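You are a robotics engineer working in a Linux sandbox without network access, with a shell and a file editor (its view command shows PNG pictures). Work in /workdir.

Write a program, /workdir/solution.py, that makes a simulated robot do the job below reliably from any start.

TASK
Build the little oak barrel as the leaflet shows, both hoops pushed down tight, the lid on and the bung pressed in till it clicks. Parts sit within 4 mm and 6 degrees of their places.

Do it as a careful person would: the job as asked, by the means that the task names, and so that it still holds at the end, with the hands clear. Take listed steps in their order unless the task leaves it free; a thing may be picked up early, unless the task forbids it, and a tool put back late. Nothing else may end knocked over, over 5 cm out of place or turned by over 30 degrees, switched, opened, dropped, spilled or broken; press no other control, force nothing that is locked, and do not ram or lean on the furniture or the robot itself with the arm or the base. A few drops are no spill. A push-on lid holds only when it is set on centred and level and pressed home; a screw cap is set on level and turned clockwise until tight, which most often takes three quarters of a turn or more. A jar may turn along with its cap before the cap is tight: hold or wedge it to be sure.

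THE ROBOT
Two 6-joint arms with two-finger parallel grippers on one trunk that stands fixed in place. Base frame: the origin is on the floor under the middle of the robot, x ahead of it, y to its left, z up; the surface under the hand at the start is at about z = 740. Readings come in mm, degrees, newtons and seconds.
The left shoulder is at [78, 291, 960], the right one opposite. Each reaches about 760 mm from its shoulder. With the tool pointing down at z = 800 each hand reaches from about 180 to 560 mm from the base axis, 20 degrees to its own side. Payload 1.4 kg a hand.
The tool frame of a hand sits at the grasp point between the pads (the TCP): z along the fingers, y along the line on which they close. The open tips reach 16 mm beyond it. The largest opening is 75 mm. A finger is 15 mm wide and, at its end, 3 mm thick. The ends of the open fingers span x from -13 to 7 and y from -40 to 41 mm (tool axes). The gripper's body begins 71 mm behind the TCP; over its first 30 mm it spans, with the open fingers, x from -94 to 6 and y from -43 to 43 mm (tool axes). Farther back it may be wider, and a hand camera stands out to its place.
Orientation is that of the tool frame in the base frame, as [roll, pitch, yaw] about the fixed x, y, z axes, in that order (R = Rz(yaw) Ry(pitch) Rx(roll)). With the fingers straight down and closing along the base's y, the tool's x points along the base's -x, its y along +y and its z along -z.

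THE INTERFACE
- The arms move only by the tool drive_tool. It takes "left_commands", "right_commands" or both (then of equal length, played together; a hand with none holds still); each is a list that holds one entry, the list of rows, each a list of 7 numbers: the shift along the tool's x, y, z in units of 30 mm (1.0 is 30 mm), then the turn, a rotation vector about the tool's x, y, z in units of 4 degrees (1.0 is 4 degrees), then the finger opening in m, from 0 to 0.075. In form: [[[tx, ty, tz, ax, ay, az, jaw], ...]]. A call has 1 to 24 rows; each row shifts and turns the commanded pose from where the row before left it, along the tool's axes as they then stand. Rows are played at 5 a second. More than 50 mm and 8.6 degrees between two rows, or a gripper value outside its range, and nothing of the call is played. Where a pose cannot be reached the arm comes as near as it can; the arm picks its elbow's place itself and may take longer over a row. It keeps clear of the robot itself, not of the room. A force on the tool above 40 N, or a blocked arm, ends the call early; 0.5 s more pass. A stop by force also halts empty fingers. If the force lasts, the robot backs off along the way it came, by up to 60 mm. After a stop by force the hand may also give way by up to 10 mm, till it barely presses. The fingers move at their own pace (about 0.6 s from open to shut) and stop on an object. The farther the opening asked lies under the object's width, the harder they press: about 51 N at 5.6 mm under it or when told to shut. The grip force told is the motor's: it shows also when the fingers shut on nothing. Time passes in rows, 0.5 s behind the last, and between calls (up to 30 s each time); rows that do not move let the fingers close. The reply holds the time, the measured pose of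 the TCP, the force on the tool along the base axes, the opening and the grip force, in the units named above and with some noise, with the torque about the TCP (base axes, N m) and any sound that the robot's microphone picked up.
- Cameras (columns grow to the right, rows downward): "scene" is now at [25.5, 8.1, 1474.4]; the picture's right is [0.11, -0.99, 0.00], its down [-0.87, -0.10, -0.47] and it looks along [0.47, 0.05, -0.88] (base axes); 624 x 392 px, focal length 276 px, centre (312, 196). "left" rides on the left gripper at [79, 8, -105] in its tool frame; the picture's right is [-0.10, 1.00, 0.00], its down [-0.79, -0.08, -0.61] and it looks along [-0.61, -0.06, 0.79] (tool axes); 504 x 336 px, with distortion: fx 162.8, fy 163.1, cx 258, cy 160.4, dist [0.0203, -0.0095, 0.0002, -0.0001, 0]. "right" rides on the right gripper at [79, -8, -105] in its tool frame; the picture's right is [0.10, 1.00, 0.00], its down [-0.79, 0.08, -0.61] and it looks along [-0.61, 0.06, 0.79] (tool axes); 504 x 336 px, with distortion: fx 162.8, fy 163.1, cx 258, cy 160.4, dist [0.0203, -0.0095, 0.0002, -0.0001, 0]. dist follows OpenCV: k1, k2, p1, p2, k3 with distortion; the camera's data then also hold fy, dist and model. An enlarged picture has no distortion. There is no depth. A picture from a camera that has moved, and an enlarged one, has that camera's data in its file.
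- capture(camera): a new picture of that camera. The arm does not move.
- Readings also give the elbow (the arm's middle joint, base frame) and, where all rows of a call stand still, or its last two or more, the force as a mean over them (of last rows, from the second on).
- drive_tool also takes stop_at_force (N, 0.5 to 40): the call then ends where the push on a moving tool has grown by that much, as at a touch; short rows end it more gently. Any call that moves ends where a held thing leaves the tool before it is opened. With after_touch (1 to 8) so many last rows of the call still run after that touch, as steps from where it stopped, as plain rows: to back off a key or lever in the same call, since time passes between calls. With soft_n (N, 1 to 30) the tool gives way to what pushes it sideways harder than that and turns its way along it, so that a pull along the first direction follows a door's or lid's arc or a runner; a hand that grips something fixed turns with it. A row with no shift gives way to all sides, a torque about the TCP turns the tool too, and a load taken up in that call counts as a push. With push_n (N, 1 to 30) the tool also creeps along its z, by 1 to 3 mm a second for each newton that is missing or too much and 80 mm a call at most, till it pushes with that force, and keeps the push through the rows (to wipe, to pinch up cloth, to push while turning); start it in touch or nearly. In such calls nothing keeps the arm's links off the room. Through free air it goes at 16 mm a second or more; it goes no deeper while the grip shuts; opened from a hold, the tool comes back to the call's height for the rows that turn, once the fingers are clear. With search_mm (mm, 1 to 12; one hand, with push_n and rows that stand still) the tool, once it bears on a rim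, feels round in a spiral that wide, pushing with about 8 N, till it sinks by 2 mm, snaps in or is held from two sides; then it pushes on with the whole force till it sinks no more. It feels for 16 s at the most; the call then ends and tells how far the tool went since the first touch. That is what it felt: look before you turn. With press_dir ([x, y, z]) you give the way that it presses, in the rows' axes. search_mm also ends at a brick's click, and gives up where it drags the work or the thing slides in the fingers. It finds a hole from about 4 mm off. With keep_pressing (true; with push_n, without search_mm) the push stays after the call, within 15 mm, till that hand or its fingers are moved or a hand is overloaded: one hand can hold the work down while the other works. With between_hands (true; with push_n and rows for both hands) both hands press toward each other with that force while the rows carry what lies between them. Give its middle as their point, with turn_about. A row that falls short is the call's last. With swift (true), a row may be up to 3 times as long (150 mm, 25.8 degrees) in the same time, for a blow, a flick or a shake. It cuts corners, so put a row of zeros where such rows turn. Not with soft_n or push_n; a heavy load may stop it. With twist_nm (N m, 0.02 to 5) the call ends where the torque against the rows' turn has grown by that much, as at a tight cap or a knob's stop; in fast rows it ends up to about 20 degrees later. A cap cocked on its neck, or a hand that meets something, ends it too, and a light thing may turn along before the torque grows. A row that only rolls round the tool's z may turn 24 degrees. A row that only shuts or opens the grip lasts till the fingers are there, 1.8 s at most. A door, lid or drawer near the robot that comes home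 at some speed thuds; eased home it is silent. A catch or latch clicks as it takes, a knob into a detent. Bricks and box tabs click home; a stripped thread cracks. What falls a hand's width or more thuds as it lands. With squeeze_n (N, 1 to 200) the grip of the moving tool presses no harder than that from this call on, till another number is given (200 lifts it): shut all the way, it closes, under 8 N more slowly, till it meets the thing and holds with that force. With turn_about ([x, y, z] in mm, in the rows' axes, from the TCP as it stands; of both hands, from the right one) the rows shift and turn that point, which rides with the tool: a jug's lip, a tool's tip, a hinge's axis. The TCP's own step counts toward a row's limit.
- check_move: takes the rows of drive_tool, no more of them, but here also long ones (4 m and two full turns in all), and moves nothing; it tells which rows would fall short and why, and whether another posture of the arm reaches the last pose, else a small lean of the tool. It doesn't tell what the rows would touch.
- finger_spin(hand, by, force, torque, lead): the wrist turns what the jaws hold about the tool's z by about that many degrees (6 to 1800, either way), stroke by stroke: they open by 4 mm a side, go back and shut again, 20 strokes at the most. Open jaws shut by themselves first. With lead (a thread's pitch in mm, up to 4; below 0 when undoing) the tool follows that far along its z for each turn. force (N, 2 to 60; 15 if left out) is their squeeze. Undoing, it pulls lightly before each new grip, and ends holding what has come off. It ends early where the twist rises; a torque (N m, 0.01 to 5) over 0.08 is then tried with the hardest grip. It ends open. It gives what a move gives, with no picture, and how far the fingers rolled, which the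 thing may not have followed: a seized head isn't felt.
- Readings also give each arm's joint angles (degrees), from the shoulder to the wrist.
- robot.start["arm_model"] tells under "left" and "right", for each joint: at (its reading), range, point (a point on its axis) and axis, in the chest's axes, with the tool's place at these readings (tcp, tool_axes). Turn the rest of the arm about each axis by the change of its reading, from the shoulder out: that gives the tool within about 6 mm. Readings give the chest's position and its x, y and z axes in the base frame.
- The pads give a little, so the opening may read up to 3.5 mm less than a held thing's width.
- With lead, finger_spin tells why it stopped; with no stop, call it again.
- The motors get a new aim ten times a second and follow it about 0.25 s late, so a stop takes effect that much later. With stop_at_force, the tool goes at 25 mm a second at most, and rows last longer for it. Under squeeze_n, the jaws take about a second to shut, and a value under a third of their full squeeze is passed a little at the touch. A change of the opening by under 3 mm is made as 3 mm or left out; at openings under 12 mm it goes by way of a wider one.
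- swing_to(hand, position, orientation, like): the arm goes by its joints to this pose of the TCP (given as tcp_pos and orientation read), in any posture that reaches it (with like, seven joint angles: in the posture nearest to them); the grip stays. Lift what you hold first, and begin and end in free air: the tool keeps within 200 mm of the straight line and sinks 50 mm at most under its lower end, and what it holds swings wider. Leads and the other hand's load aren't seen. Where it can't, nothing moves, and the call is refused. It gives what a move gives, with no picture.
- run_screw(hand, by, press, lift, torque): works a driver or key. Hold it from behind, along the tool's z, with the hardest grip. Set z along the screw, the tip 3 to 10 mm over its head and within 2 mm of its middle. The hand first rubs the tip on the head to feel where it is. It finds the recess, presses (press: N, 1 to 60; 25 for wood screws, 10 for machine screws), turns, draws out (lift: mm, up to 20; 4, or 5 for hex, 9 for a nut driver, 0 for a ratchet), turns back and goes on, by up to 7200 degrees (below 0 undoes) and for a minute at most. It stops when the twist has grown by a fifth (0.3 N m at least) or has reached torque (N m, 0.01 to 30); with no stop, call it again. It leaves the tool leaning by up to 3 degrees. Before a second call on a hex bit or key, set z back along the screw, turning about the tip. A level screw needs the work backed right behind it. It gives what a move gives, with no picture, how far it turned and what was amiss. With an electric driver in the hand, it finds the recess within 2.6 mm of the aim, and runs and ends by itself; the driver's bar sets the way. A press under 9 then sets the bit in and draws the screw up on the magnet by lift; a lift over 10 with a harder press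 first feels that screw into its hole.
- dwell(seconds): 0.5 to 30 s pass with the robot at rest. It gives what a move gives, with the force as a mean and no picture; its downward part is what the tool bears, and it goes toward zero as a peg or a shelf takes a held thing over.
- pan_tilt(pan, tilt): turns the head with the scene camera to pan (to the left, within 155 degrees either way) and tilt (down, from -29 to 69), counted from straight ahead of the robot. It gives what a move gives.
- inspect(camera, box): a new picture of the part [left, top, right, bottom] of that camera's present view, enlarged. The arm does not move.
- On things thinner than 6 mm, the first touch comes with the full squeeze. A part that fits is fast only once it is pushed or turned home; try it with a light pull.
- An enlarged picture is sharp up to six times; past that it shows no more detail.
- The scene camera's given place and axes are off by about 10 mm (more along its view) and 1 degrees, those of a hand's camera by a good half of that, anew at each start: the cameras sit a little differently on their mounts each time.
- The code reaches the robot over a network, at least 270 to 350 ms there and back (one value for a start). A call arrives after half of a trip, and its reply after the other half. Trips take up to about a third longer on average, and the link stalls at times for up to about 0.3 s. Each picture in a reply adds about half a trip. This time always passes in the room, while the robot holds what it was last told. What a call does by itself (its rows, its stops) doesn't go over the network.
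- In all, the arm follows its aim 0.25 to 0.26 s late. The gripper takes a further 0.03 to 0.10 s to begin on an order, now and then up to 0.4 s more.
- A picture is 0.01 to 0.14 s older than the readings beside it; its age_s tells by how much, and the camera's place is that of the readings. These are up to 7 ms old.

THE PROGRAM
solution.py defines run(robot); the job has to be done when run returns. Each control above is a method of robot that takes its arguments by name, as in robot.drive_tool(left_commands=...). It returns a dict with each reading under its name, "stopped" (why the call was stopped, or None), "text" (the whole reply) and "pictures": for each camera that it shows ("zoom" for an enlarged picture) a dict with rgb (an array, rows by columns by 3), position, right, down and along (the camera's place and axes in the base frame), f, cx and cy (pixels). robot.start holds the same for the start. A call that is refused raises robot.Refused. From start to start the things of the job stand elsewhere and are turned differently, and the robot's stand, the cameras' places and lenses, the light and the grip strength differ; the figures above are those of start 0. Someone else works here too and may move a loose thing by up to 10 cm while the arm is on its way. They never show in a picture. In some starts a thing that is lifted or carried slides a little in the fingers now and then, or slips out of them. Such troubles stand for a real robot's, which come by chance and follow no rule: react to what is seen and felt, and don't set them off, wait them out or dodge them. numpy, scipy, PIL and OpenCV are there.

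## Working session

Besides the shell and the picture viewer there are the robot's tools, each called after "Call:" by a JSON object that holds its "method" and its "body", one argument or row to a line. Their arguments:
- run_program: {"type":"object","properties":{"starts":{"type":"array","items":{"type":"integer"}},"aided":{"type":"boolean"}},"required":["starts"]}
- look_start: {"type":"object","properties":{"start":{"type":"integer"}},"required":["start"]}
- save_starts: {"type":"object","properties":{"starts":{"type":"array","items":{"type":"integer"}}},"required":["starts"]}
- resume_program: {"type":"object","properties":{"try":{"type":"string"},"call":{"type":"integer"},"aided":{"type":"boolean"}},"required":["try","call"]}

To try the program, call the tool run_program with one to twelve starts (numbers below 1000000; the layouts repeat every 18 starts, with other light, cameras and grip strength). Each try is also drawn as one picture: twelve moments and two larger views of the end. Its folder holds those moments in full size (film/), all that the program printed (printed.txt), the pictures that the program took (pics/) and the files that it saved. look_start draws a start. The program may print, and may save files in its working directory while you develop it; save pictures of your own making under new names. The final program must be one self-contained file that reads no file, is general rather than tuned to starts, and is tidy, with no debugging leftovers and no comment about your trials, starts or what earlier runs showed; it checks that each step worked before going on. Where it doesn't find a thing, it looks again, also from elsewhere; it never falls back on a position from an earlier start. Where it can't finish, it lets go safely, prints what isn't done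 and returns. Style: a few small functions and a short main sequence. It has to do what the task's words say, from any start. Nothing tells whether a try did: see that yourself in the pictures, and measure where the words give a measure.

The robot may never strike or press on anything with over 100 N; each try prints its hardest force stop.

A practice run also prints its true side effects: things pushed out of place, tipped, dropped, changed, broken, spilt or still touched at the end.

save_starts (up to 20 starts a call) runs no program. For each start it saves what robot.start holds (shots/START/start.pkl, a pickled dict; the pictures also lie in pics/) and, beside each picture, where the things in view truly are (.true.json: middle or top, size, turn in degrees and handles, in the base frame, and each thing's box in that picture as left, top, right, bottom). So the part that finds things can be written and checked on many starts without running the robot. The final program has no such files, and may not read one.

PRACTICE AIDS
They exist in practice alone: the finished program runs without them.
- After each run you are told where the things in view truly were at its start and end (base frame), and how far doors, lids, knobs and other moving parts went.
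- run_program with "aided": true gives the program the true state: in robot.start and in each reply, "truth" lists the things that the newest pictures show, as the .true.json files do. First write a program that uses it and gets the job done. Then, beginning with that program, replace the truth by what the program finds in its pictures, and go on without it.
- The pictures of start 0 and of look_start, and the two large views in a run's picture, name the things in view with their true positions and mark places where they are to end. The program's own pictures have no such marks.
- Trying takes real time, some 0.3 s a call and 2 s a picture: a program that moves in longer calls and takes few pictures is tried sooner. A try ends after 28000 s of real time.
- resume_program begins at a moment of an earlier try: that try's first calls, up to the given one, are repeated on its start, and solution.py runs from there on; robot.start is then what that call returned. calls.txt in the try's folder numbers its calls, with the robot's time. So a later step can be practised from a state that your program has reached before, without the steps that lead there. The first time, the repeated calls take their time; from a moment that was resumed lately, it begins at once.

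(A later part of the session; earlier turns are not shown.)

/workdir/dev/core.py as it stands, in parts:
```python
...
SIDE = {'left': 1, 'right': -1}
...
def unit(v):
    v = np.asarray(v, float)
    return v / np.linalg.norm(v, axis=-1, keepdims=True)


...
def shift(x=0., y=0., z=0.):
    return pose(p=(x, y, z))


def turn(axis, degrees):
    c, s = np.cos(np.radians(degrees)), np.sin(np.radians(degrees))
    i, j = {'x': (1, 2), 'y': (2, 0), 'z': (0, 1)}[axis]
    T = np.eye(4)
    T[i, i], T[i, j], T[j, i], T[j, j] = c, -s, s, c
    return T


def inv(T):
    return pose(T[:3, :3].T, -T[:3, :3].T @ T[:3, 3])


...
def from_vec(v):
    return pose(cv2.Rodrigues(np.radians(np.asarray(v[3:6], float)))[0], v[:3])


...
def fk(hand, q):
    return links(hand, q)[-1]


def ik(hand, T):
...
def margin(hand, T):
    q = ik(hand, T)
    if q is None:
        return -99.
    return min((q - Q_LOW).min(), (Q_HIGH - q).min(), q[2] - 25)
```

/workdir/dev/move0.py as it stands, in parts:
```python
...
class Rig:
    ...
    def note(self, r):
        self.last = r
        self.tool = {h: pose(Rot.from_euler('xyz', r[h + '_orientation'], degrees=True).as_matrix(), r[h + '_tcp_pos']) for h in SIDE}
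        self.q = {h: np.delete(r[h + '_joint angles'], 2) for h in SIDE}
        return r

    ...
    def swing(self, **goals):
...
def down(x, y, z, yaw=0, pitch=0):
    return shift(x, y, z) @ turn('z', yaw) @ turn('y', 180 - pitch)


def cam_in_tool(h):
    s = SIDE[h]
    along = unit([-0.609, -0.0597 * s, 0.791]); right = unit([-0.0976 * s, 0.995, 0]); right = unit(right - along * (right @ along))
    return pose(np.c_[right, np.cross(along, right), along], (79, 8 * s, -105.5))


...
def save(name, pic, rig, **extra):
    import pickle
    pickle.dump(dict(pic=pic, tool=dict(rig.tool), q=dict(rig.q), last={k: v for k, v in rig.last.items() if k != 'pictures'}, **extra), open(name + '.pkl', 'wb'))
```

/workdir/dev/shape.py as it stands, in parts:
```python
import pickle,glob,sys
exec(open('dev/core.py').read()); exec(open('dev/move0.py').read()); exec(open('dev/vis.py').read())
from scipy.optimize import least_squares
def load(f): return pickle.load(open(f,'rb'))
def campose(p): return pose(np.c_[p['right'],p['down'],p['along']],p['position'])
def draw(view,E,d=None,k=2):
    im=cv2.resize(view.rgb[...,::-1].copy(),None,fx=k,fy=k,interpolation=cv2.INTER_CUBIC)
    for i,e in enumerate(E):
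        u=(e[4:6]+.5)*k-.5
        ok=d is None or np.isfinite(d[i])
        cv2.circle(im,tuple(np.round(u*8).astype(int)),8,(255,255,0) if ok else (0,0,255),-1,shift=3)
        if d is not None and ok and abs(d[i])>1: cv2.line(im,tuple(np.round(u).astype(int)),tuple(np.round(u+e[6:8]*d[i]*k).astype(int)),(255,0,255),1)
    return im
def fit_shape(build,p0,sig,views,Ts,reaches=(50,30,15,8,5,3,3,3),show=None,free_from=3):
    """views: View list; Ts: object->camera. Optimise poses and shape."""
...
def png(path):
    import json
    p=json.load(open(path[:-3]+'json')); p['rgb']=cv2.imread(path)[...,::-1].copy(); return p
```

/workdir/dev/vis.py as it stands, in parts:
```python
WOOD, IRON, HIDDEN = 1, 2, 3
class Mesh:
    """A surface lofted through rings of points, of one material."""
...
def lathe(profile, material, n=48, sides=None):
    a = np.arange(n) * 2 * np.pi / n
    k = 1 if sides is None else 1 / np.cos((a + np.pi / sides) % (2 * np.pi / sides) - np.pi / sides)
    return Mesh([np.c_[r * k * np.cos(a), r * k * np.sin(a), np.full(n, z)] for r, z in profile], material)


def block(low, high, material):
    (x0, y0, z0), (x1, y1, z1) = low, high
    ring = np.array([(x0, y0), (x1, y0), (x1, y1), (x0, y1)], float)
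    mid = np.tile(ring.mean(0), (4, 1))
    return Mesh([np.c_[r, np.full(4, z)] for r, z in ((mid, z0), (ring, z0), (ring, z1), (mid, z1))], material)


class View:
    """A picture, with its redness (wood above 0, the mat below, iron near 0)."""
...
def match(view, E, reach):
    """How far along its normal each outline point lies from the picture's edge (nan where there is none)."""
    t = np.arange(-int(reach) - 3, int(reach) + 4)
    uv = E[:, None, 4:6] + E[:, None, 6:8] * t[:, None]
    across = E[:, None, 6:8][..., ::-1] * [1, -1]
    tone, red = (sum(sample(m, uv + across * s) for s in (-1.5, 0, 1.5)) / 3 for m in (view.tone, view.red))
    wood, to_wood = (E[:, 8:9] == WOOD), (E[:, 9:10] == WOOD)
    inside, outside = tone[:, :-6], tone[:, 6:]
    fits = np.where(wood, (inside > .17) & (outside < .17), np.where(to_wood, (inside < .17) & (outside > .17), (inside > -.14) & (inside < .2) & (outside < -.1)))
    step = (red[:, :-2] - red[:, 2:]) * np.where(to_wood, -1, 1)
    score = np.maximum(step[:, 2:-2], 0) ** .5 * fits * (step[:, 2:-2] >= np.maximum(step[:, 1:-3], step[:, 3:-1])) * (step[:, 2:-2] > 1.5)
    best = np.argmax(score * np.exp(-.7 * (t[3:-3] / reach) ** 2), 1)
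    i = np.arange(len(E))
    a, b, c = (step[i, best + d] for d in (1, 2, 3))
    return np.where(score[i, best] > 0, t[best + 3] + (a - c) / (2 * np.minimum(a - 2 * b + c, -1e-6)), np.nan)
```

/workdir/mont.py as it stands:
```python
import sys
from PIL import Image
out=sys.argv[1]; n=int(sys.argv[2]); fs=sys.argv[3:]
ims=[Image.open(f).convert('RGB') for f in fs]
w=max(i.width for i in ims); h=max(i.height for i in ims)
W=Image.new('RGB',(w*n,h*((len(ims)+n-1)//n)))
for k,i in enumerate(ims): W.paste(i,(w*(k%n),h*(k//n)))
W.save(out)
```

View /workdir/pics/a.png

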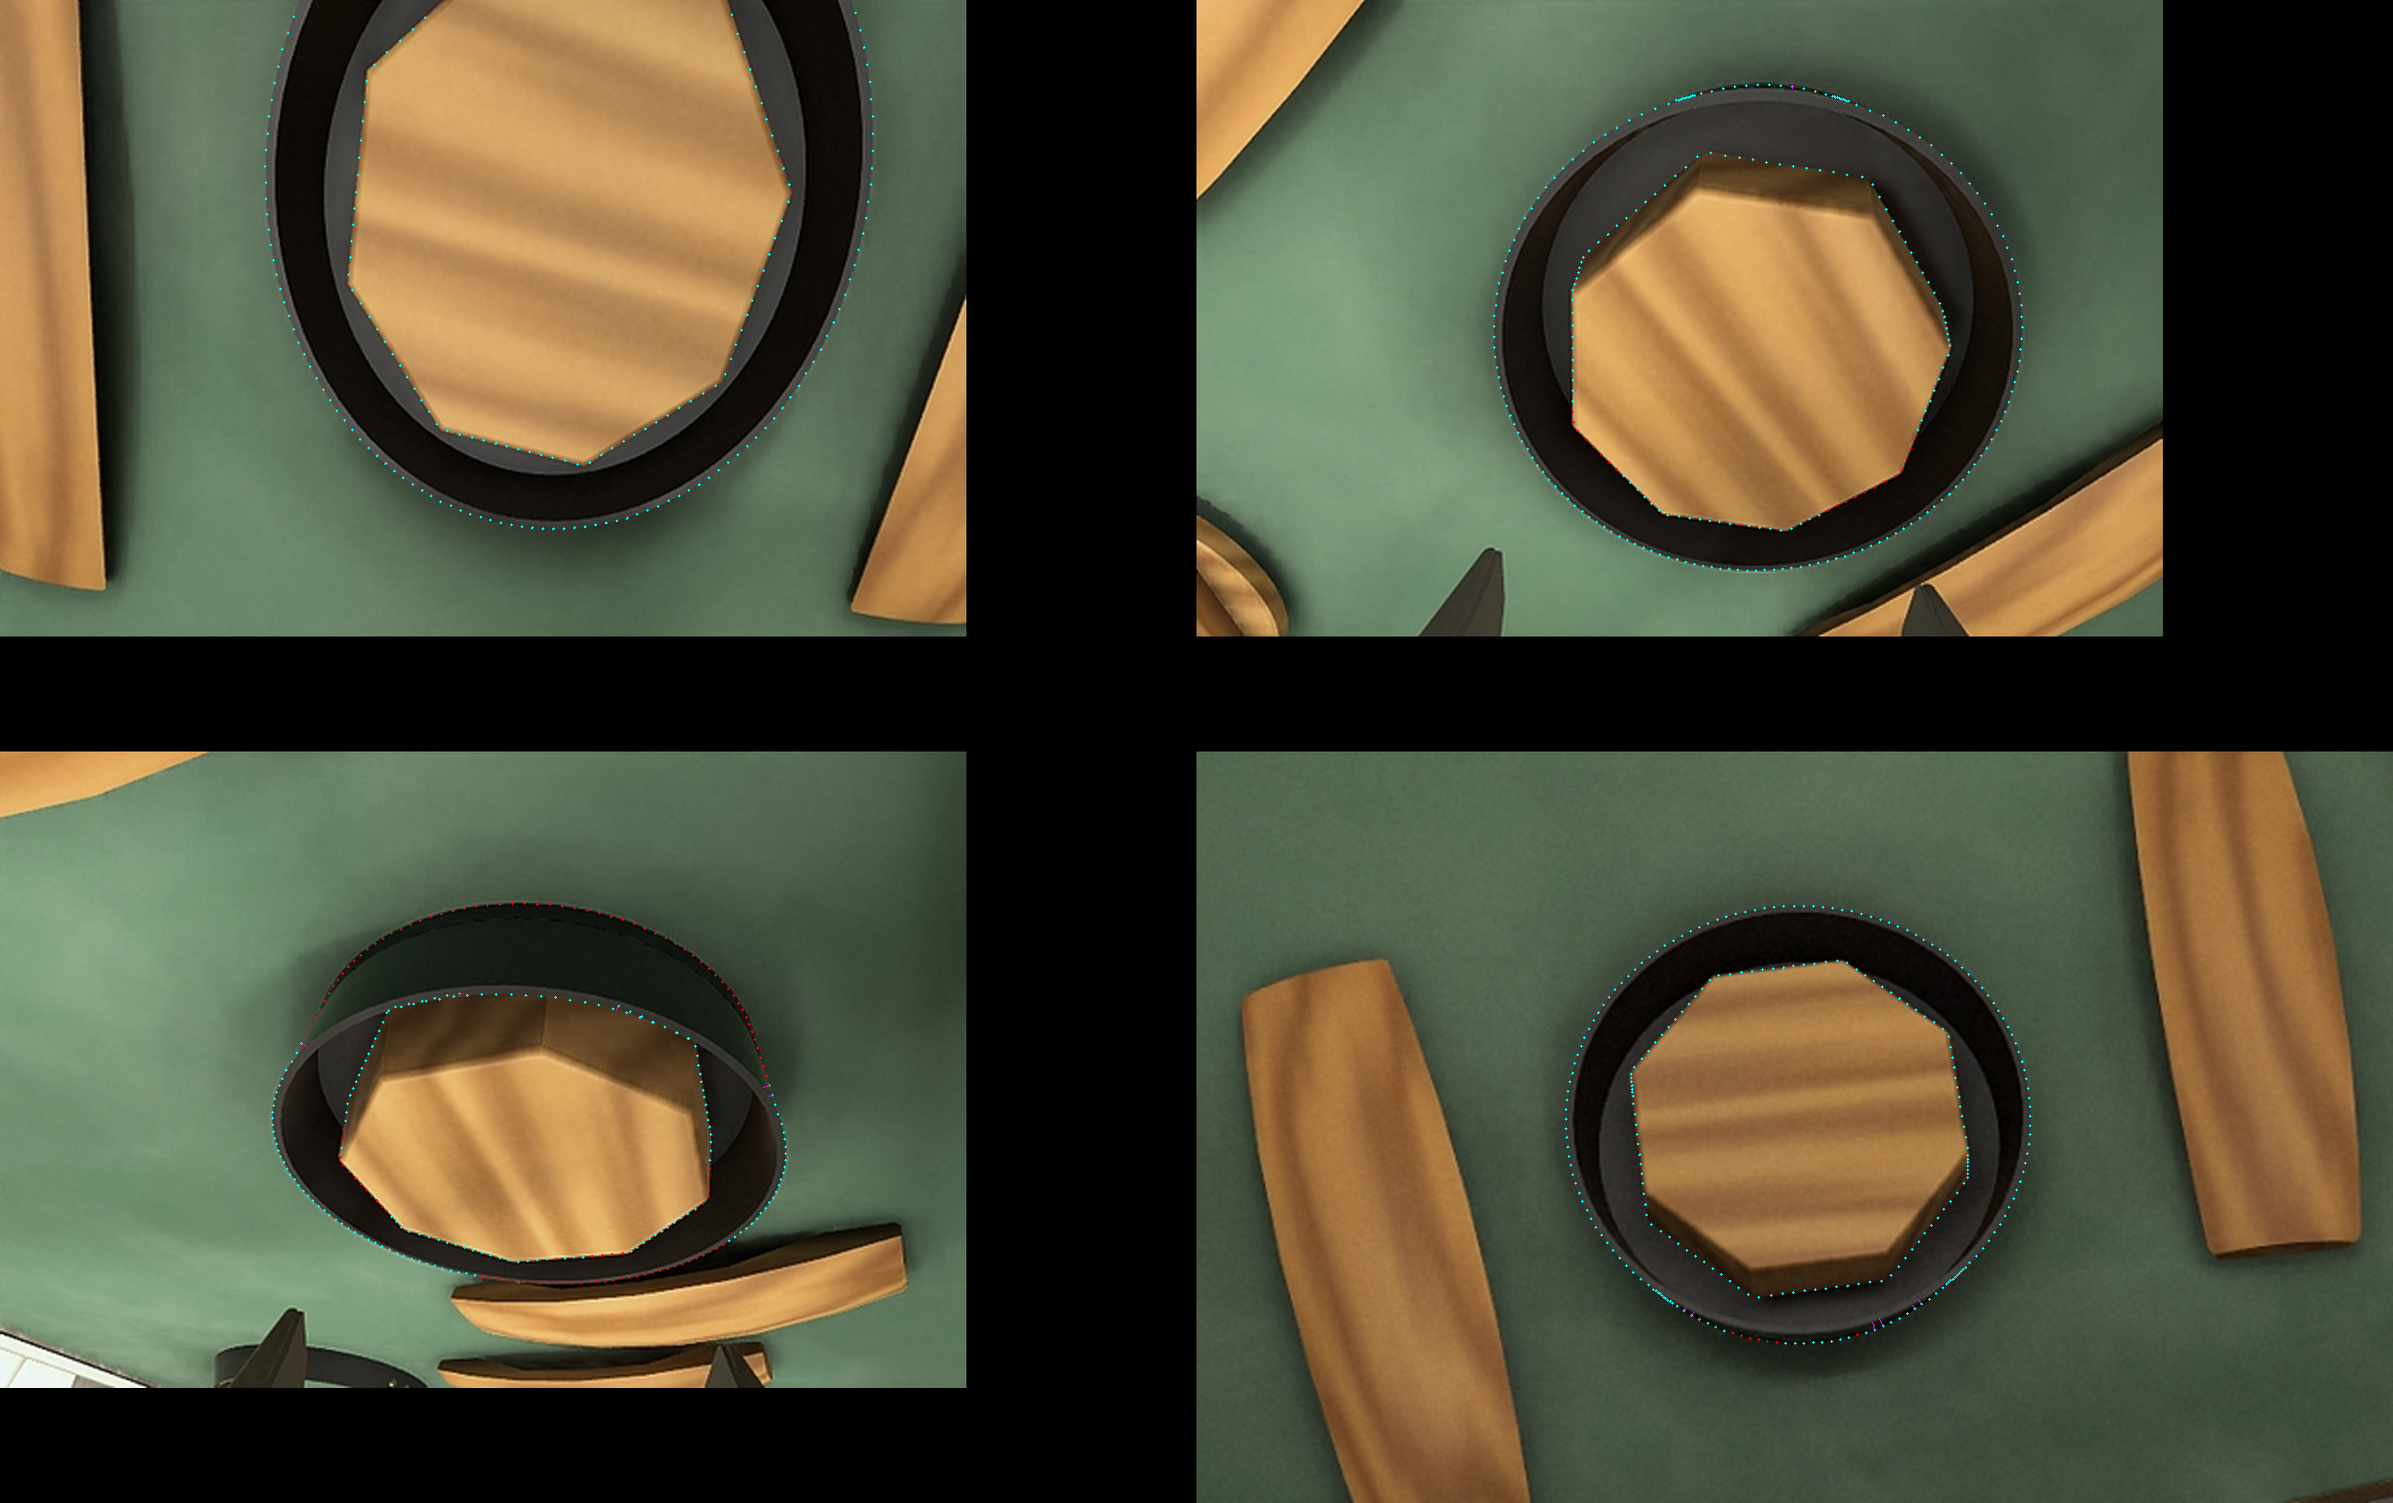

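```bash
cd /workdir; sed -i 's/def draw(view,E,d=None,k=2)/def draw(view,E,d=None,k=1)/; s/,8,(255,255,0)/,6,(255,255,0)/' dev/shape.py; cat > dev/s2.py <<'E'
exec(open('dev/shape.py').read())
np.set_printoptions(precision=2,suppress=True)
def stave(p):
    R0,b,al,t,L=p
    a=np.radians(np.linspace(-al,al,7)); rings=[]
    for z in np.linspace(-L/2,L/2,17):
        R=R0-b*(2*z/L)**2
        rings.append(np.r_[np.c_[R*np.cos(a),R*np.sin(a),0*a+z],[(R-t,(R-t)*np.tan(a[-1]),z),(R-t,-(R-t)*np.tan(a[-1]),z)]]-[R0-11,0,0])
    rings=[0*rings[0]+rings[0].mean(0)]+rings+[0*rings[0]+rings[-1].mean(0)]
    return [Mesh(rings,WOOD)]
def lying(x,y,yaw): return shift(x,y,751)@turn('z',yaw)@turn('y',-90)
if __name__=='__main__':
    sc=png('runs/003_start4/pics/014_zoom.png'); 
    pics=[sc,sc,sc,load('runs/005_start4/stave_b_2.5.pkl')['pic'],load('runs/005_start4/stave_a_2.pkl')['pic']]
    T0=[lying(309,51,5),lying(362,138,-8),lying(338,224,-5),lying(327,335,-10),lying(327,335,-10)]
    p,Ts=fit_shape(stave,[64,12,22.3,10,160],[2,2,1,2,.01],[View(p) for p in pics],[inv(campose(p))@T for p,T in zip(pics,T0)],show='pics/a.png',reaches=(50,40,30,20,15,8,8,5,3,3,3),free_from=5)
    print(p)
    for pic,T in zip(pics,Ts): W=campose(pic)@T; print(W[:3,3],W[:3,2],W[:3,0])
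E
python3 dev/s2.py
```

```text
  pts 166 ok 166 rms 0.32 med 0.08
  pts 166 ok 166 rms 0.16 med 0.06
  pts 166 ok 166 rms 0.16 med 0.07
  pts 164 ok 164 rms 0.17 med 0.09
  pts 121 ok 121 rms 0.12 med 0.08
[ 63.06  11.7   22.84  11.13 160.  ]
[314.31  48.39 758.27] [-1.   -0.07  0.03] [ 0.03 -0.01  1.  ]
[366.61 135.41 758.85] [-1.    0.01  0.02] [ 0.02 -0.01  1.  ]
[343.2  221.45 759.43] [-1.   -0.09  0.01] [ 0.01 -0.01  1.  ]
[327.33 330.39 757.3 ] [-0.94  0.33  0.01] [ 0.   -0.03  1.  ]
[318.48 332.09 760.19] [-0.94  0.34  0.  ] [-0.   -0.01  1.  ]
```

View /workdir/pics/a.png

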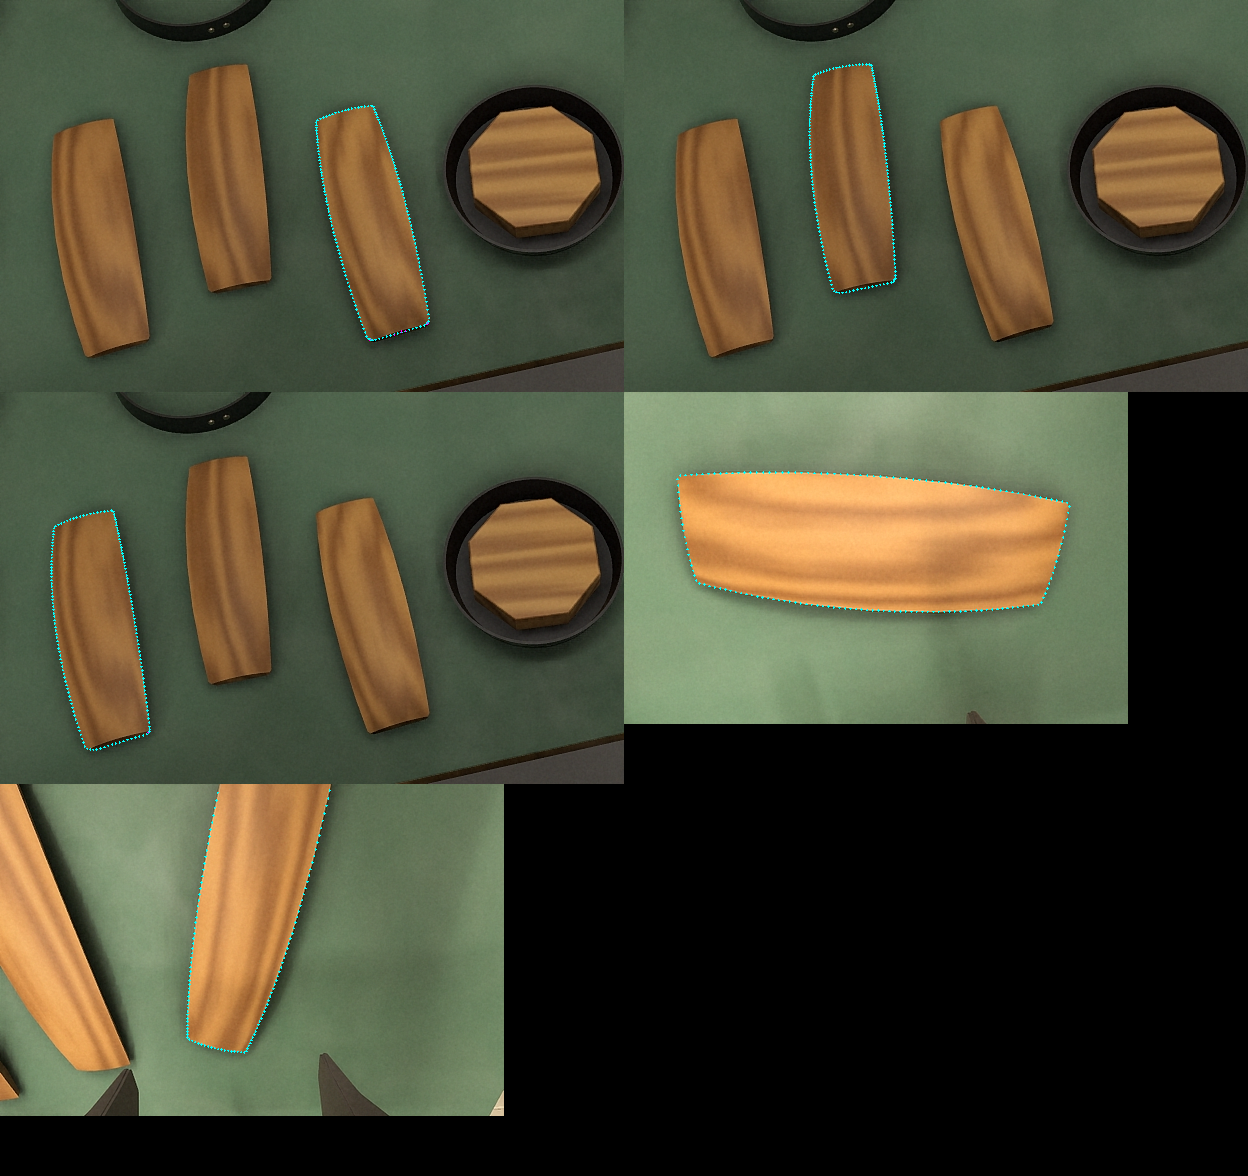

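```bash
cd /workdir; cat > dev/h1.py <<'E'
exec(open('dev/core.py').read())
np.set_printoptions(precision=0,suppress=True,linewidth=150)
# stave frame: barrel axis frame with z=0 at the belly
def edge_grip(end): return shift(62,0,0)@turn('y',-90)@turn('z',0 if end>0 else 180)
def face_grip(ch): return shift(50.5,0,68)@turn('y',-13.7)@turn('x',180)@turn('z',90*ch)
print(edge_grip(1).round(2),face_grip(1).round(2))
for ch in (1,-1):
  for end in (1,-1):
    best=[]
    for x in (250,300,350,400):
      for y in (-100,-50,0,50,100):
        for z in (870,920,970):
          for az in range(0,360,20):
            for th in range(-15,91,15):
                S=shift(x,y,z)@turn('z',az)@turn('y',-th)@shift(-55)
                m=margin('left',S@edge_grip(end))
                if m<10: continue
                m2=margin('right',S@face_grip(ch))
                best.append((min(m,m2),x,y,z,az,th,ik('left',S@edge_grip(end)),ik('right',S@face_grip(ch))))
    best.sort(key=lambda b:-b[0])
    print('ch',ch,'end',end)
    for b in best[:3]+[b for b in best if b[3]==870][:2]: print('  ',round(b[0]),*b[1:])
E
python3 dev/h1.py; cat > dev/h2.py <<'E'
exec(open('dev/core.py').read())
def face_grip(ch): return shift(50.5,0,68)@turn('y',-13.7)@turn('x',180)@turn('z',90*ch)
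for x in (250,300,340,380,420,460):
  print('x',x)
  for y in (-120,-60,0,60,120):
    s=''
    for ch in(1,-1):
      for az in range(0,360,15):
        m=min(margin('right',shift(x,y,825+dz)@turn('z',az)@face_grip(ch)) for dz in (0,40))
        s+='.' if m<0 else str(min(9,int(m/2)))
      s+=' | '
    print('%5d'%y,s)
E
python3 dev/h2.py
```

```text
[[ 0.  0. -1. 62.]
 [ 0.  1.  0.  0.]
 [ 1.  0.  0.  0.]
 [ 0.  0.  0.  1.]] [[ 0. -1.  0. 50.]
 [-1. -0. -0.  0.]
 [ 0. -0. -1. 68.]
 [ 0.  0.  0.  1.]]
ch 1 end 1
   33 250 100 870 60 30 [ 10.  33. 123.  54.  35.  55.] [ 75.   2. 131.   5. 101. -79.]
   30 300 50 870 60 30 [ 17.  39. 109.  53.  32.  66.] [ 62.  -5. 137.   3.  92. -88.]
   29 250 50 870 60 30 [ 20.  31. 124.  42.  31.  71.] [ 73.  -9. 141.   5.  99. -81.]
   33 250 100 870 60 30 [ 10.  33. 123.  54.  35.  55.] [ 75.   2. 131.   5. 101. -79.]
   30 300 50 870 60 30 [ 17.  39. 109.  53.  32.  66.] [ 62.  -5. 137.   3.  92. -88.]
ch 1 end -1
   29 250 -50 970 60 30 [ 43.  12. 104.  42.  33. -65.] [ 62. -38. 134.  40.  91. -89.]
   29 250 -50 920 60 30 [ 43.  15. 112.  31.  33. -65.] [ 62. -38. 146.  29.  91. -89.]
   29 250 0 920 60 30 [ 37.  11. 116.  41.  31. -77.] [ 68. -26. 140.  22.  96. -84.]
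   25 300 0 870 60 30 [ 32.  26. 108.  42.  30. -86.] [ 57. -15. 146.   6.  88. -93.]
   25 250 50 870 60 30 [ 29.  15. 125.  43.  30. -93.] [ 73.  -9. 141.   5.  99. -81.]
ch -1 end 1
   31 400 100 870 80 45 [  8.  34. 105.  44.  45.  87.] [ 30.  27. 111.  -5.  49.  58.]
   31 400 100 920 80 45 [  8.  28. 101.  54.  45.  87.] [ 30.  22. 106.   6.  49.  58.]
   31 350 50 870 60 45 [18. 39. 96. 57. 46. 73.] [ 35.   5. 144. -25.  69.  76.]
   31 400 100 870 80 45 [  8.  34. 105.  44.  45.  87.] [ 30.  27. 111.  -5.  49.  58.]
   31 350 50 870 60 45 [18. 39. 96. 57. 46. 73.] [ 35.   5. 144. -25.  69.  76.]
ch -1 end -1
   45 350 50 870 80 45 [ 28.  18. 114.  32.  48. -66.] [ 27.  15. 128.  -8.  47.  55.]
   45 350 50 920 80 45 [ 28.  14. 107.  43.  48. -66.] [ 27.   9. 123.   4.  47.  55.]
   44 300 -100 870 80 30 [ 46.  24. 118.  -7.  46. -34.] [  9.  -2. 131.  34.  49.  26.]
   45 350 50 870 80 45 [ 28.  18. 114.  32.  48. -66.] [ 27.  15. 128.  -8.  47.  55.]
   44 300 -100 870 80 30 [ 46.  24. 118.  -7.  46. -34.] [  9.  -2. 131.  34.  49.  26.]
x 250
 -120 999993.......45566899999 | .49999999999766552...... | 
  -60 999996........5555678999 | .07999999998765555...... | 
    0 9999991.......3333345789 | ..49999999865433340..... | 
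   60 8999993.......0100001246 | ..18999986421000012..... | 
  120 ..47994................. | ...69973................ | 
x 300
 -120 99996........55556789999 | 07999999998765555....... | 
  -60 999993.......24444567999 | .39999999976544442...... | 
    0 999995........3221234579 | ..6999999754321223...... | 
   60 6899970.......0.......13 | ..499997420......0...... | 
  120 ....692................. | ..197................... | 
x 340
 -120 99994.......044445679999 | 19999999987554443....... | 
  -60 999980.......43223456899 | .4999999975432233....... | 
    0 999993.......0100.002357 | .18999986421000012...... | 
   60 158995.................. | ..699851................ | 
  120 .....3.................. | ..3..................... | 
x 380
 -120 99992.......233233467999 | 39999999764332331....... | 
  -60 99995........21001124689 | .6999998642110112....... | 
    0 799981.......0........24 | .39999641........0...... | 
   60 ...693.................. | .0783................... | 
  120 ........................ | ........................ | 
x 420
 -120 99980.......210001235799 | 4999998642100012........ | 
  -60 99994........0......0247 | 079998631.......0....... | 
    0 .5896................... | .49860.................. | 
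   60 .....1.................. | .1...................... | 
  120 ........................ | ........................ | 
x 460
 -120 9996........0.......0258 | 59998630................ | 
  -60 37992................... | 18974................... | 
    0 ...15................... | .50..................... | 
   60 ........................ | ........................ | 
  120 ........................ | ........................ | 
```

```bash
cd /workdir; cat > dev/h2.py <<'E'
exec(open('dev/core.py').read())
def face_grip(ch,tilt): return shift(50.5,0,68)@turn('y',-13.7)@turn('x',180)@turn('z',90*ch)@turn('y',-tilt)
print(face_grip(-1,20).round(2))
for tilt in (20,30):
 for x in (280,330,380,430,480):
  print('tilt',tilt,'x',x)
  for y in (-100,0,50,100,150):
    s=''
    for ch in(1,-1):
      for az in np.arange(-22.5,220,11.25):
        m=min(margin('right',shift(x,y,825+dz)@turn('z',az)@face_grip(ch,tilt)) for dz in (0,40))
        s+='.' if m<0 else str(min(9,int(m/2)))
      s+=' | '
    print('%5d'%y,s)
E
python3 dev/h2.py
```

```text
[[ 0.08  0.97  0.22 50.5 ]
 [ 0.94 -0.   -0.34  0.  ]
 [-0.33  0.24 -0.91 68.  ]
 [ 0.    0.    0.    1.  ]]
tilt 20 x 280
 -100 99999995............12 | ....289999999999999985 | 
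    0 999999995............. | .....28999999999999996 | 
   50 9999999972............ | .....06999999999999985 | 
  100 9999999983............ | ......4999999999999962 | 
  150 9999985............... | .........379999999851. | 
tilt 20 x 330
 -100 99999982............12 | ....599999999999999863 | 
    0 999999982............. | .....59999999999999963 | 
   50 999999995............. | .....39999999999999841 | 
  100 999999962............. | ......269999999999851. | 
  150 442................... | ............134431.... | 
tilt 20 x 380
 -100 99999960.............1 | ...2799999999999999631 | 
    0 999999960............. | ....28999999999999852. | 
   50 999999851............. | .....379999999999973.. | 
  100 99852................. | .........1579999861... | 
  150 ...................... | ...................... | 
tilt 20 x 430
 -100 9999994............... | ...499999999999999620. | 
    0 99999951.............. | ....1699999999999740.. | 
   50 99750................. | ........2689999974.... | 
  100 ...................... | ...................... | 
  150 ...................... | ...................... | 
tilt 20 x 480
 -100 9999962............... | ...5899999999999841... | 
    0 752................... | ........046888863..... | 
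   50 ...................... | ...................... | 
  100 ...................... | ...................... | 
  150 ...................... | ...................... | 
tilt 30 x 280
 -100 99999971.............0 | .....49999999999999985 | 
    0 999999982............. | ......5999999999999997 | 
   50 999999995............. | ......3999999999999997 | 
  100 999999995............. | ......0699999999999996 | 
  150 99999991.............. | .........7999999999993 | 
tilt 30 x 330
 -100 9999995..............1 | ....289999999999999962 | 
    0 99999995.............. | .....28999999999999984 | 
   50 999999982............. | .....06999999999999983 | 
  100 99999994.............. | .......599999999999971 | 
  150 999993................ | ..........79999999993. | 
tilt 30 x 380
 -100 9999993..............1 | ....499999999999999730 | 
    0 99999993.............. | .....5999999999999994. | 
   50 99999970.............. | ......599999999999993. | 
  100 999994................ | ........2999999999970. | 
  150 996................... | ...........27999983... | 
tilt 30 x 430
 -100 9999971............... | ...17999999999999994.. | 
    0 9999992............... | .....299999999999995.. | 
   50 99998................. | .......1999999999993.. | 
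  100 996................... | ..........499999992... | 
  150 ...................... | ...................... | 
tilt 30 x 480
 -100 999993................ | ....699999999999995... | 
    0 9997.................. | .......499999999994... | 
   50 970................... | ..........79999994.... | 
  100 ...................... | ...................... | 
  150 ...................... | ...................... | 
```

```bash
cd /workdir; cat > dev/s3.py <<'E'
exec(open('dev/shape.py').read())
np.set_printoptions(precision=2,suppress=True)
def hoop(p):
    r0,r1,h,w=p
    return [lathe([(r0-w,0),(r0,0),(r1,h),(r1-w,h)],IRON)]
def lid(p):
    r,z0,z1,rp,rh,b0,b1,bl,z2=p
    return [lathe([(rh,0),(rp-1,0),(rp,z0),(r,z0),(r,z1),(rh,z1)],WOOD)]+[Mesh(block((-(b1-b0)/2,-bl,-(z2-z1)/2),((b1-b0)/2,bl,(z2-z1)/2),WOOD).V+[s*(b0+b1)/2,0,(z1+z2)/2],WOOD) for s in(1,-1)]
def bung(p):
    r0,r1,z1,r2,r3,h=p
    return [lathe([(0,0),(r0-1.5,0),(r0,2),(r1,z1),(r2,z1),(r3,h-2),(r3-2,h),(0,h)],WOOD,32)]
L=lambda n:load(f'runs/005_start4/{n}.pkl')['pic']
Z=lambda n:png(f'runs/003_start4/pics/{n}_zoom.png')
def go(build,p0,sig,pics,T0,out,pre=None):
    Ts=[inv(campose(p))@T0 for p in pics]
    if pre:
        for i,(u,v) in pre.items():
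            p=pics[i]; c=Ts[i]@[0,0,12,1]; r0=unit(c[:3]); r1=unit([(u-p['cx'])/p['f'],(v-p['cy'])/p['f'],1])
            Ts[i]=from_vec(np.r_[0,0,0,np.degrees(np.cross(r0,r1))])@Ts[i]
    p,Ts=fit_shape(build,p0,sig,[View(p) for p in pics],Ts,show=out,reaches=(50,40,30,20,15,8,8,5,3,3,3),free_from=4); print(p)
go(hoop,[64,61,17,2],[.05,2,.5,1],[L('hoopL_b_2.5'),Z('011')],shift(534,145,740),'pics/a1.png',{0:(237,72)})
go(hoop,[60,56,16,2],[.05,2,.5,1],[L('hoopS_b_2.5'),L('hoopS_a_2.2'),Z('013')],shift(541,346,740),'pics/a2.png',{0:(247,72)})
go(lid,[52,6,16,40,12.5,26,38,34,30],[.05,2,2,3,2,3,3,3,.3],[L('lid_a_2.5'),L('lid_b_3'),Z('010')],shift(538,-135,740)@turn('z',-42),'pics/a3.png',{0:(273,112),1:(272,180)})
go(bung,[12,12,12,15,15.3,30],[1,1,2,1,.1,.2],[L('bung_a_6'),L('bung_b_6')],shift(617,-365,740),'pics/a4.png',{0:(258,215),1:(265,240)})
E
python3 dev/s3.py; python3 mont.py pics/a.png 2 pics/a3.png pics/a2.png pics/a1.png pics/a4.png; python3 -c "
from PIL import Image
i=Image.open('/workdir/pics/a.png'); i=i.crop((0,0,i.width,1180)); i.resize((i.width*2//3,i.height*2//3),Image.LANCZOS).save('/workdir/pics/a.png')"
```

```text
  pts 178 ok 74 rms 1.45 med 0.74
  pts 276 ok 217 rms 1.18 med 0.94
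[64.01 57.01 13.83 -0.45]
  pts 233 ok 148 rms 0.34 med 0.08
  pts 198 ok 184 rms 1.25 med 0.39
  pts 301 ok 226 rms 0.67 med 0.14
[60.   55.79 16.32  1.77]
  pts 166 ok 166 rms 0.41 med 0.07
  pts 178 ok 172 rms 0.63 med 0.15
  pts 181 ok 181 rms 0.34 med 0.11
[52.01  6.82 15.31 39.89 12.02 26.96 37.52 31.34 29.61]
  pts 39 ok 39 rms 0.2 med 0.07
  pts 39 ok 26 rms 0.17 med 0.1
[11.31 11.56 10.88 14.45 15.35 29.93]
```

View /workdir/pics/a.png

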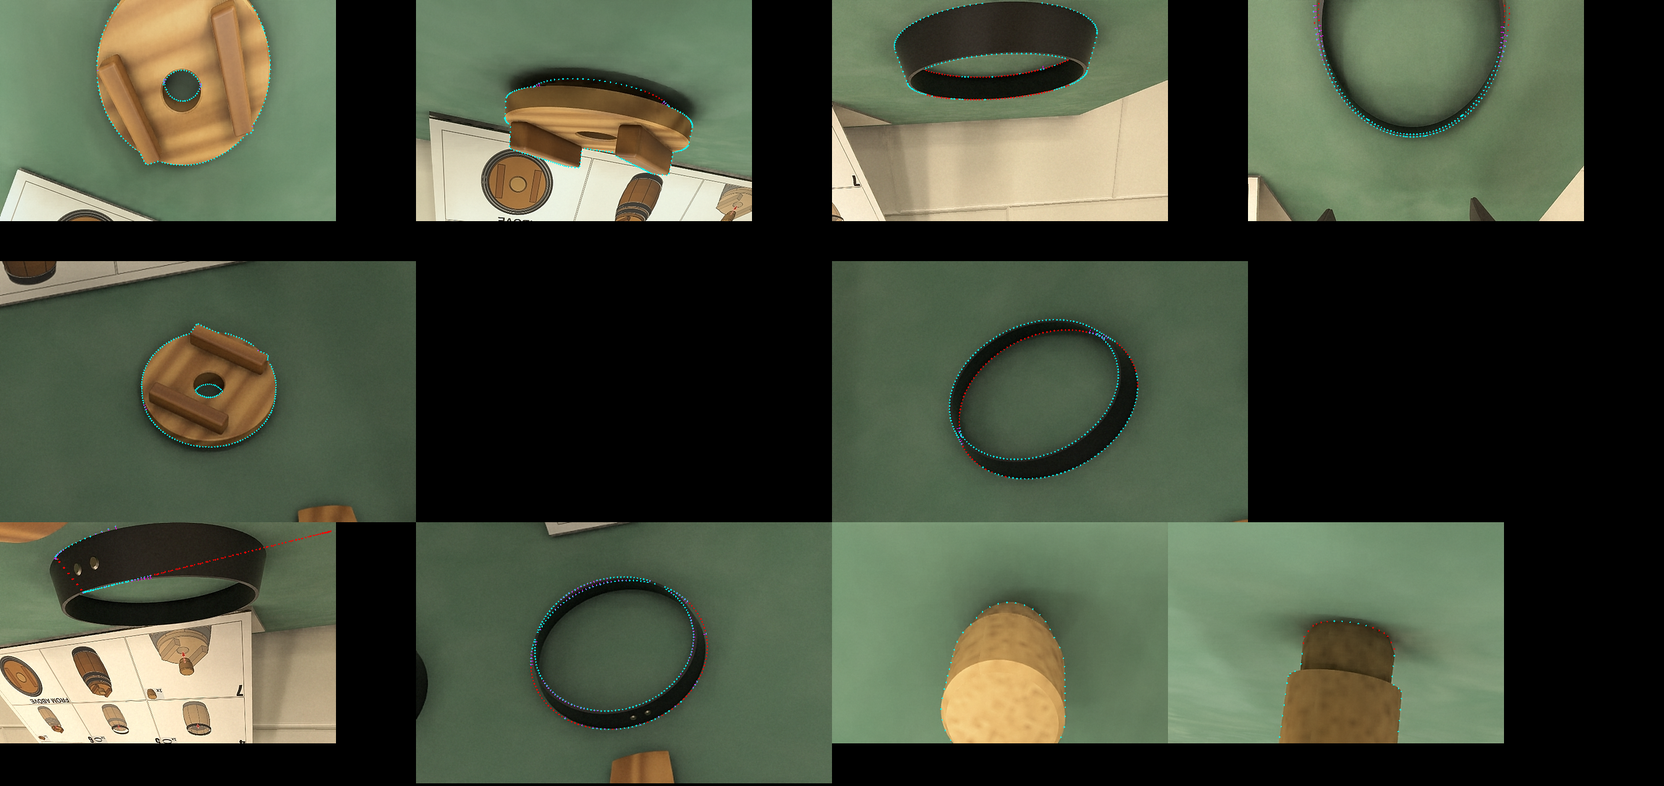

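```bash
cd /workdir; python3 - <<'E'
s=open('dev/vis.py').read()
old=s[s.index("    fits = np.where(wood"):s.index("    step = (red")]
new="""    dull = (red[:, :-6] > .55 * red[:, 6:]) & (inside < .2) & (outside < -.08)
    fits = np.where(wood, (inside > .17) & (outside < .17), np.where(to_wood, (inside < .17) & (outside > .17), dull))
"""
open('dev/vis.py','w').write(s.replace(old,new))
E
cat > dev/e2.py <<'E'

def run(robot):
    rig = Rig(robot)
    rng = np.random.default_rng(1)
    park = {h: down(250, 420 * s, 980, 30 * s) for h, s in SIDE.items()}
    rig.swing(**park)
    rig.note(robot.pan_tilt(pan=0, tilt=62))
    save('scene', robot.capture(camera='scene')['pictures']['scene'], rig)
    save('sceneL', robot.inspect(camera='scene', box=[110, 90, 350, 280])['pictures']['zoom'], rig)
    save('sceneR', robot.inspect(camera='scene', box=[290, 90, 530, 280])['pictures']['zoom'], rig)
    for h, s in SIDE.items():
        k = 0
        while k < 30:
            T = down(rng.uniform(230, 430), s * rng.uniform(-60, 380), rng.uniform(850, 980), rng.uniform(-130, 130), rng.uniform(-5, 35)) @ turn('x', rng.uniform(-20, 20))
            C = T @ cam_in_tool(h)
            ray = T[:3, :3] @ [-.3, 0, .95]
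            hit = C[:3, 3] + ray * (750 - C[2, 3]) / ray[2]
            if margin(h, T) < 4 or not (260 < hit[0] < 480 and -400 < hit[1] < 300): continue
            rig.swing(**{h: T})
            save(f'{h}{k:02d}', robot.inspect(camera=h, box=[60, 0, 456, 200])['pictures']['zoom'], rig); k += 1
            if k % 5 == 0:
                q = ik(h, T)
                for sg in (1, -1):
                    rig.swing(**{h: [fk(h, q + sg * np.array([3, -1, -1, -3, 3, 3])), T]})
                    save(f'{h}{k-1:02d}{"ab"[sg > 0]}', robot.inspect(camera=h, box=[60, 0, 456, 200])['pictures']['zoom'], rig)
        rig.swing(**{h: park[h]})
E
cat dev/core.py dev/move0.py dev/e2.py > solution.py
```

```text
(no output)
```

Call:
{"method": "run_program", "body": {
  "starts": [4]
}}

```text
start 4: the program ran to its end; ended at 302 s after 180 calls; force stops 0; side effects: none; picture: runs/006_start4/film.png
truly, at the start (base frame, mm): barrel foot middle [315.0, -60.0, 752.0], turned 85.0 degrees; oak stave middle [338.0, -186.0, 751.0], turned -159.0 degrees; oak stave middle [300.0, -300.0, 751.0], turned -148.0 degrees; oak stave middle [310.0, -375.0, 751.0], turned -177.0 degrees; oak stave middle [384.0, -485.0, 751.0], turned 165.0 degrees; oak stave middle [309.0, 51.0, 751.0], turned -148.0 degrees; oak stave middle [362.0, 138.0, 751.0], turned -148.0 degrees; oak stave middle [338.0, 224.0, 751.0], turned 126.0 degrees; oak stave middle [327.0, 335.0, 751.0], turned 147.0 degrees; large hoop middle [534.0, 145.0, 748.0], turned -170.0 degrees; small hoop middle [541.0, 346.0, 748.0], turned 26.0 degrees; barrel lid middle [538.0, -135.0, 755.0], turned -42.0 degrees; cork bung middle [617.0, -365.0, 755.0], turned -24.0 degrees
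truly, at the end (base frame, mm): barrel foot middle [315.0, -60.0, 752.0], turned 85.0 degrees; oak stave middle [338.0, -186.0, 751.0], turned -159.0 degrees; oak stave middle [300.0, -300.0, 751.0], turned -148.0 degrees; oak stave middle [310.0, -375.0, 751.0], turned -177.0 degrees; oak stave middle [384.0, -485.0, 751.0], turned 165.0 degrees; oak stave middle [309.0, 51.0, 751.0], turned -148.0 degrees; oak stave middle [362.0, 138.0, 751.0], turned -148.0 degrees; oak stave middle [338.0, 224.0, 751.0], turned 126.0 degrees; oak stave middle [327.0, 335.0, 751.0], turned 147.0 degrees; large hoop middle [534.0, 145.0, 748.0], turned -170.0 degrees; small hoop middle [541.0, 346.0, 748.0], turned 26.0 degrees; barrel lid middle [538.0, -135.0, 755.0], turned -42.0 degrees; cork bung middle [617.0, -365.0, 755.0], turned -24.0 degrees
```

```bash
cd /workdir; d=$(ls -d runs/* | tail -1); echo $d; cat $d/printed.txt; python3 mont.py pics/a.png 3 $(ls $d/pics/*zoom*.png | head -6)
```

```text
runs/006_start4
```

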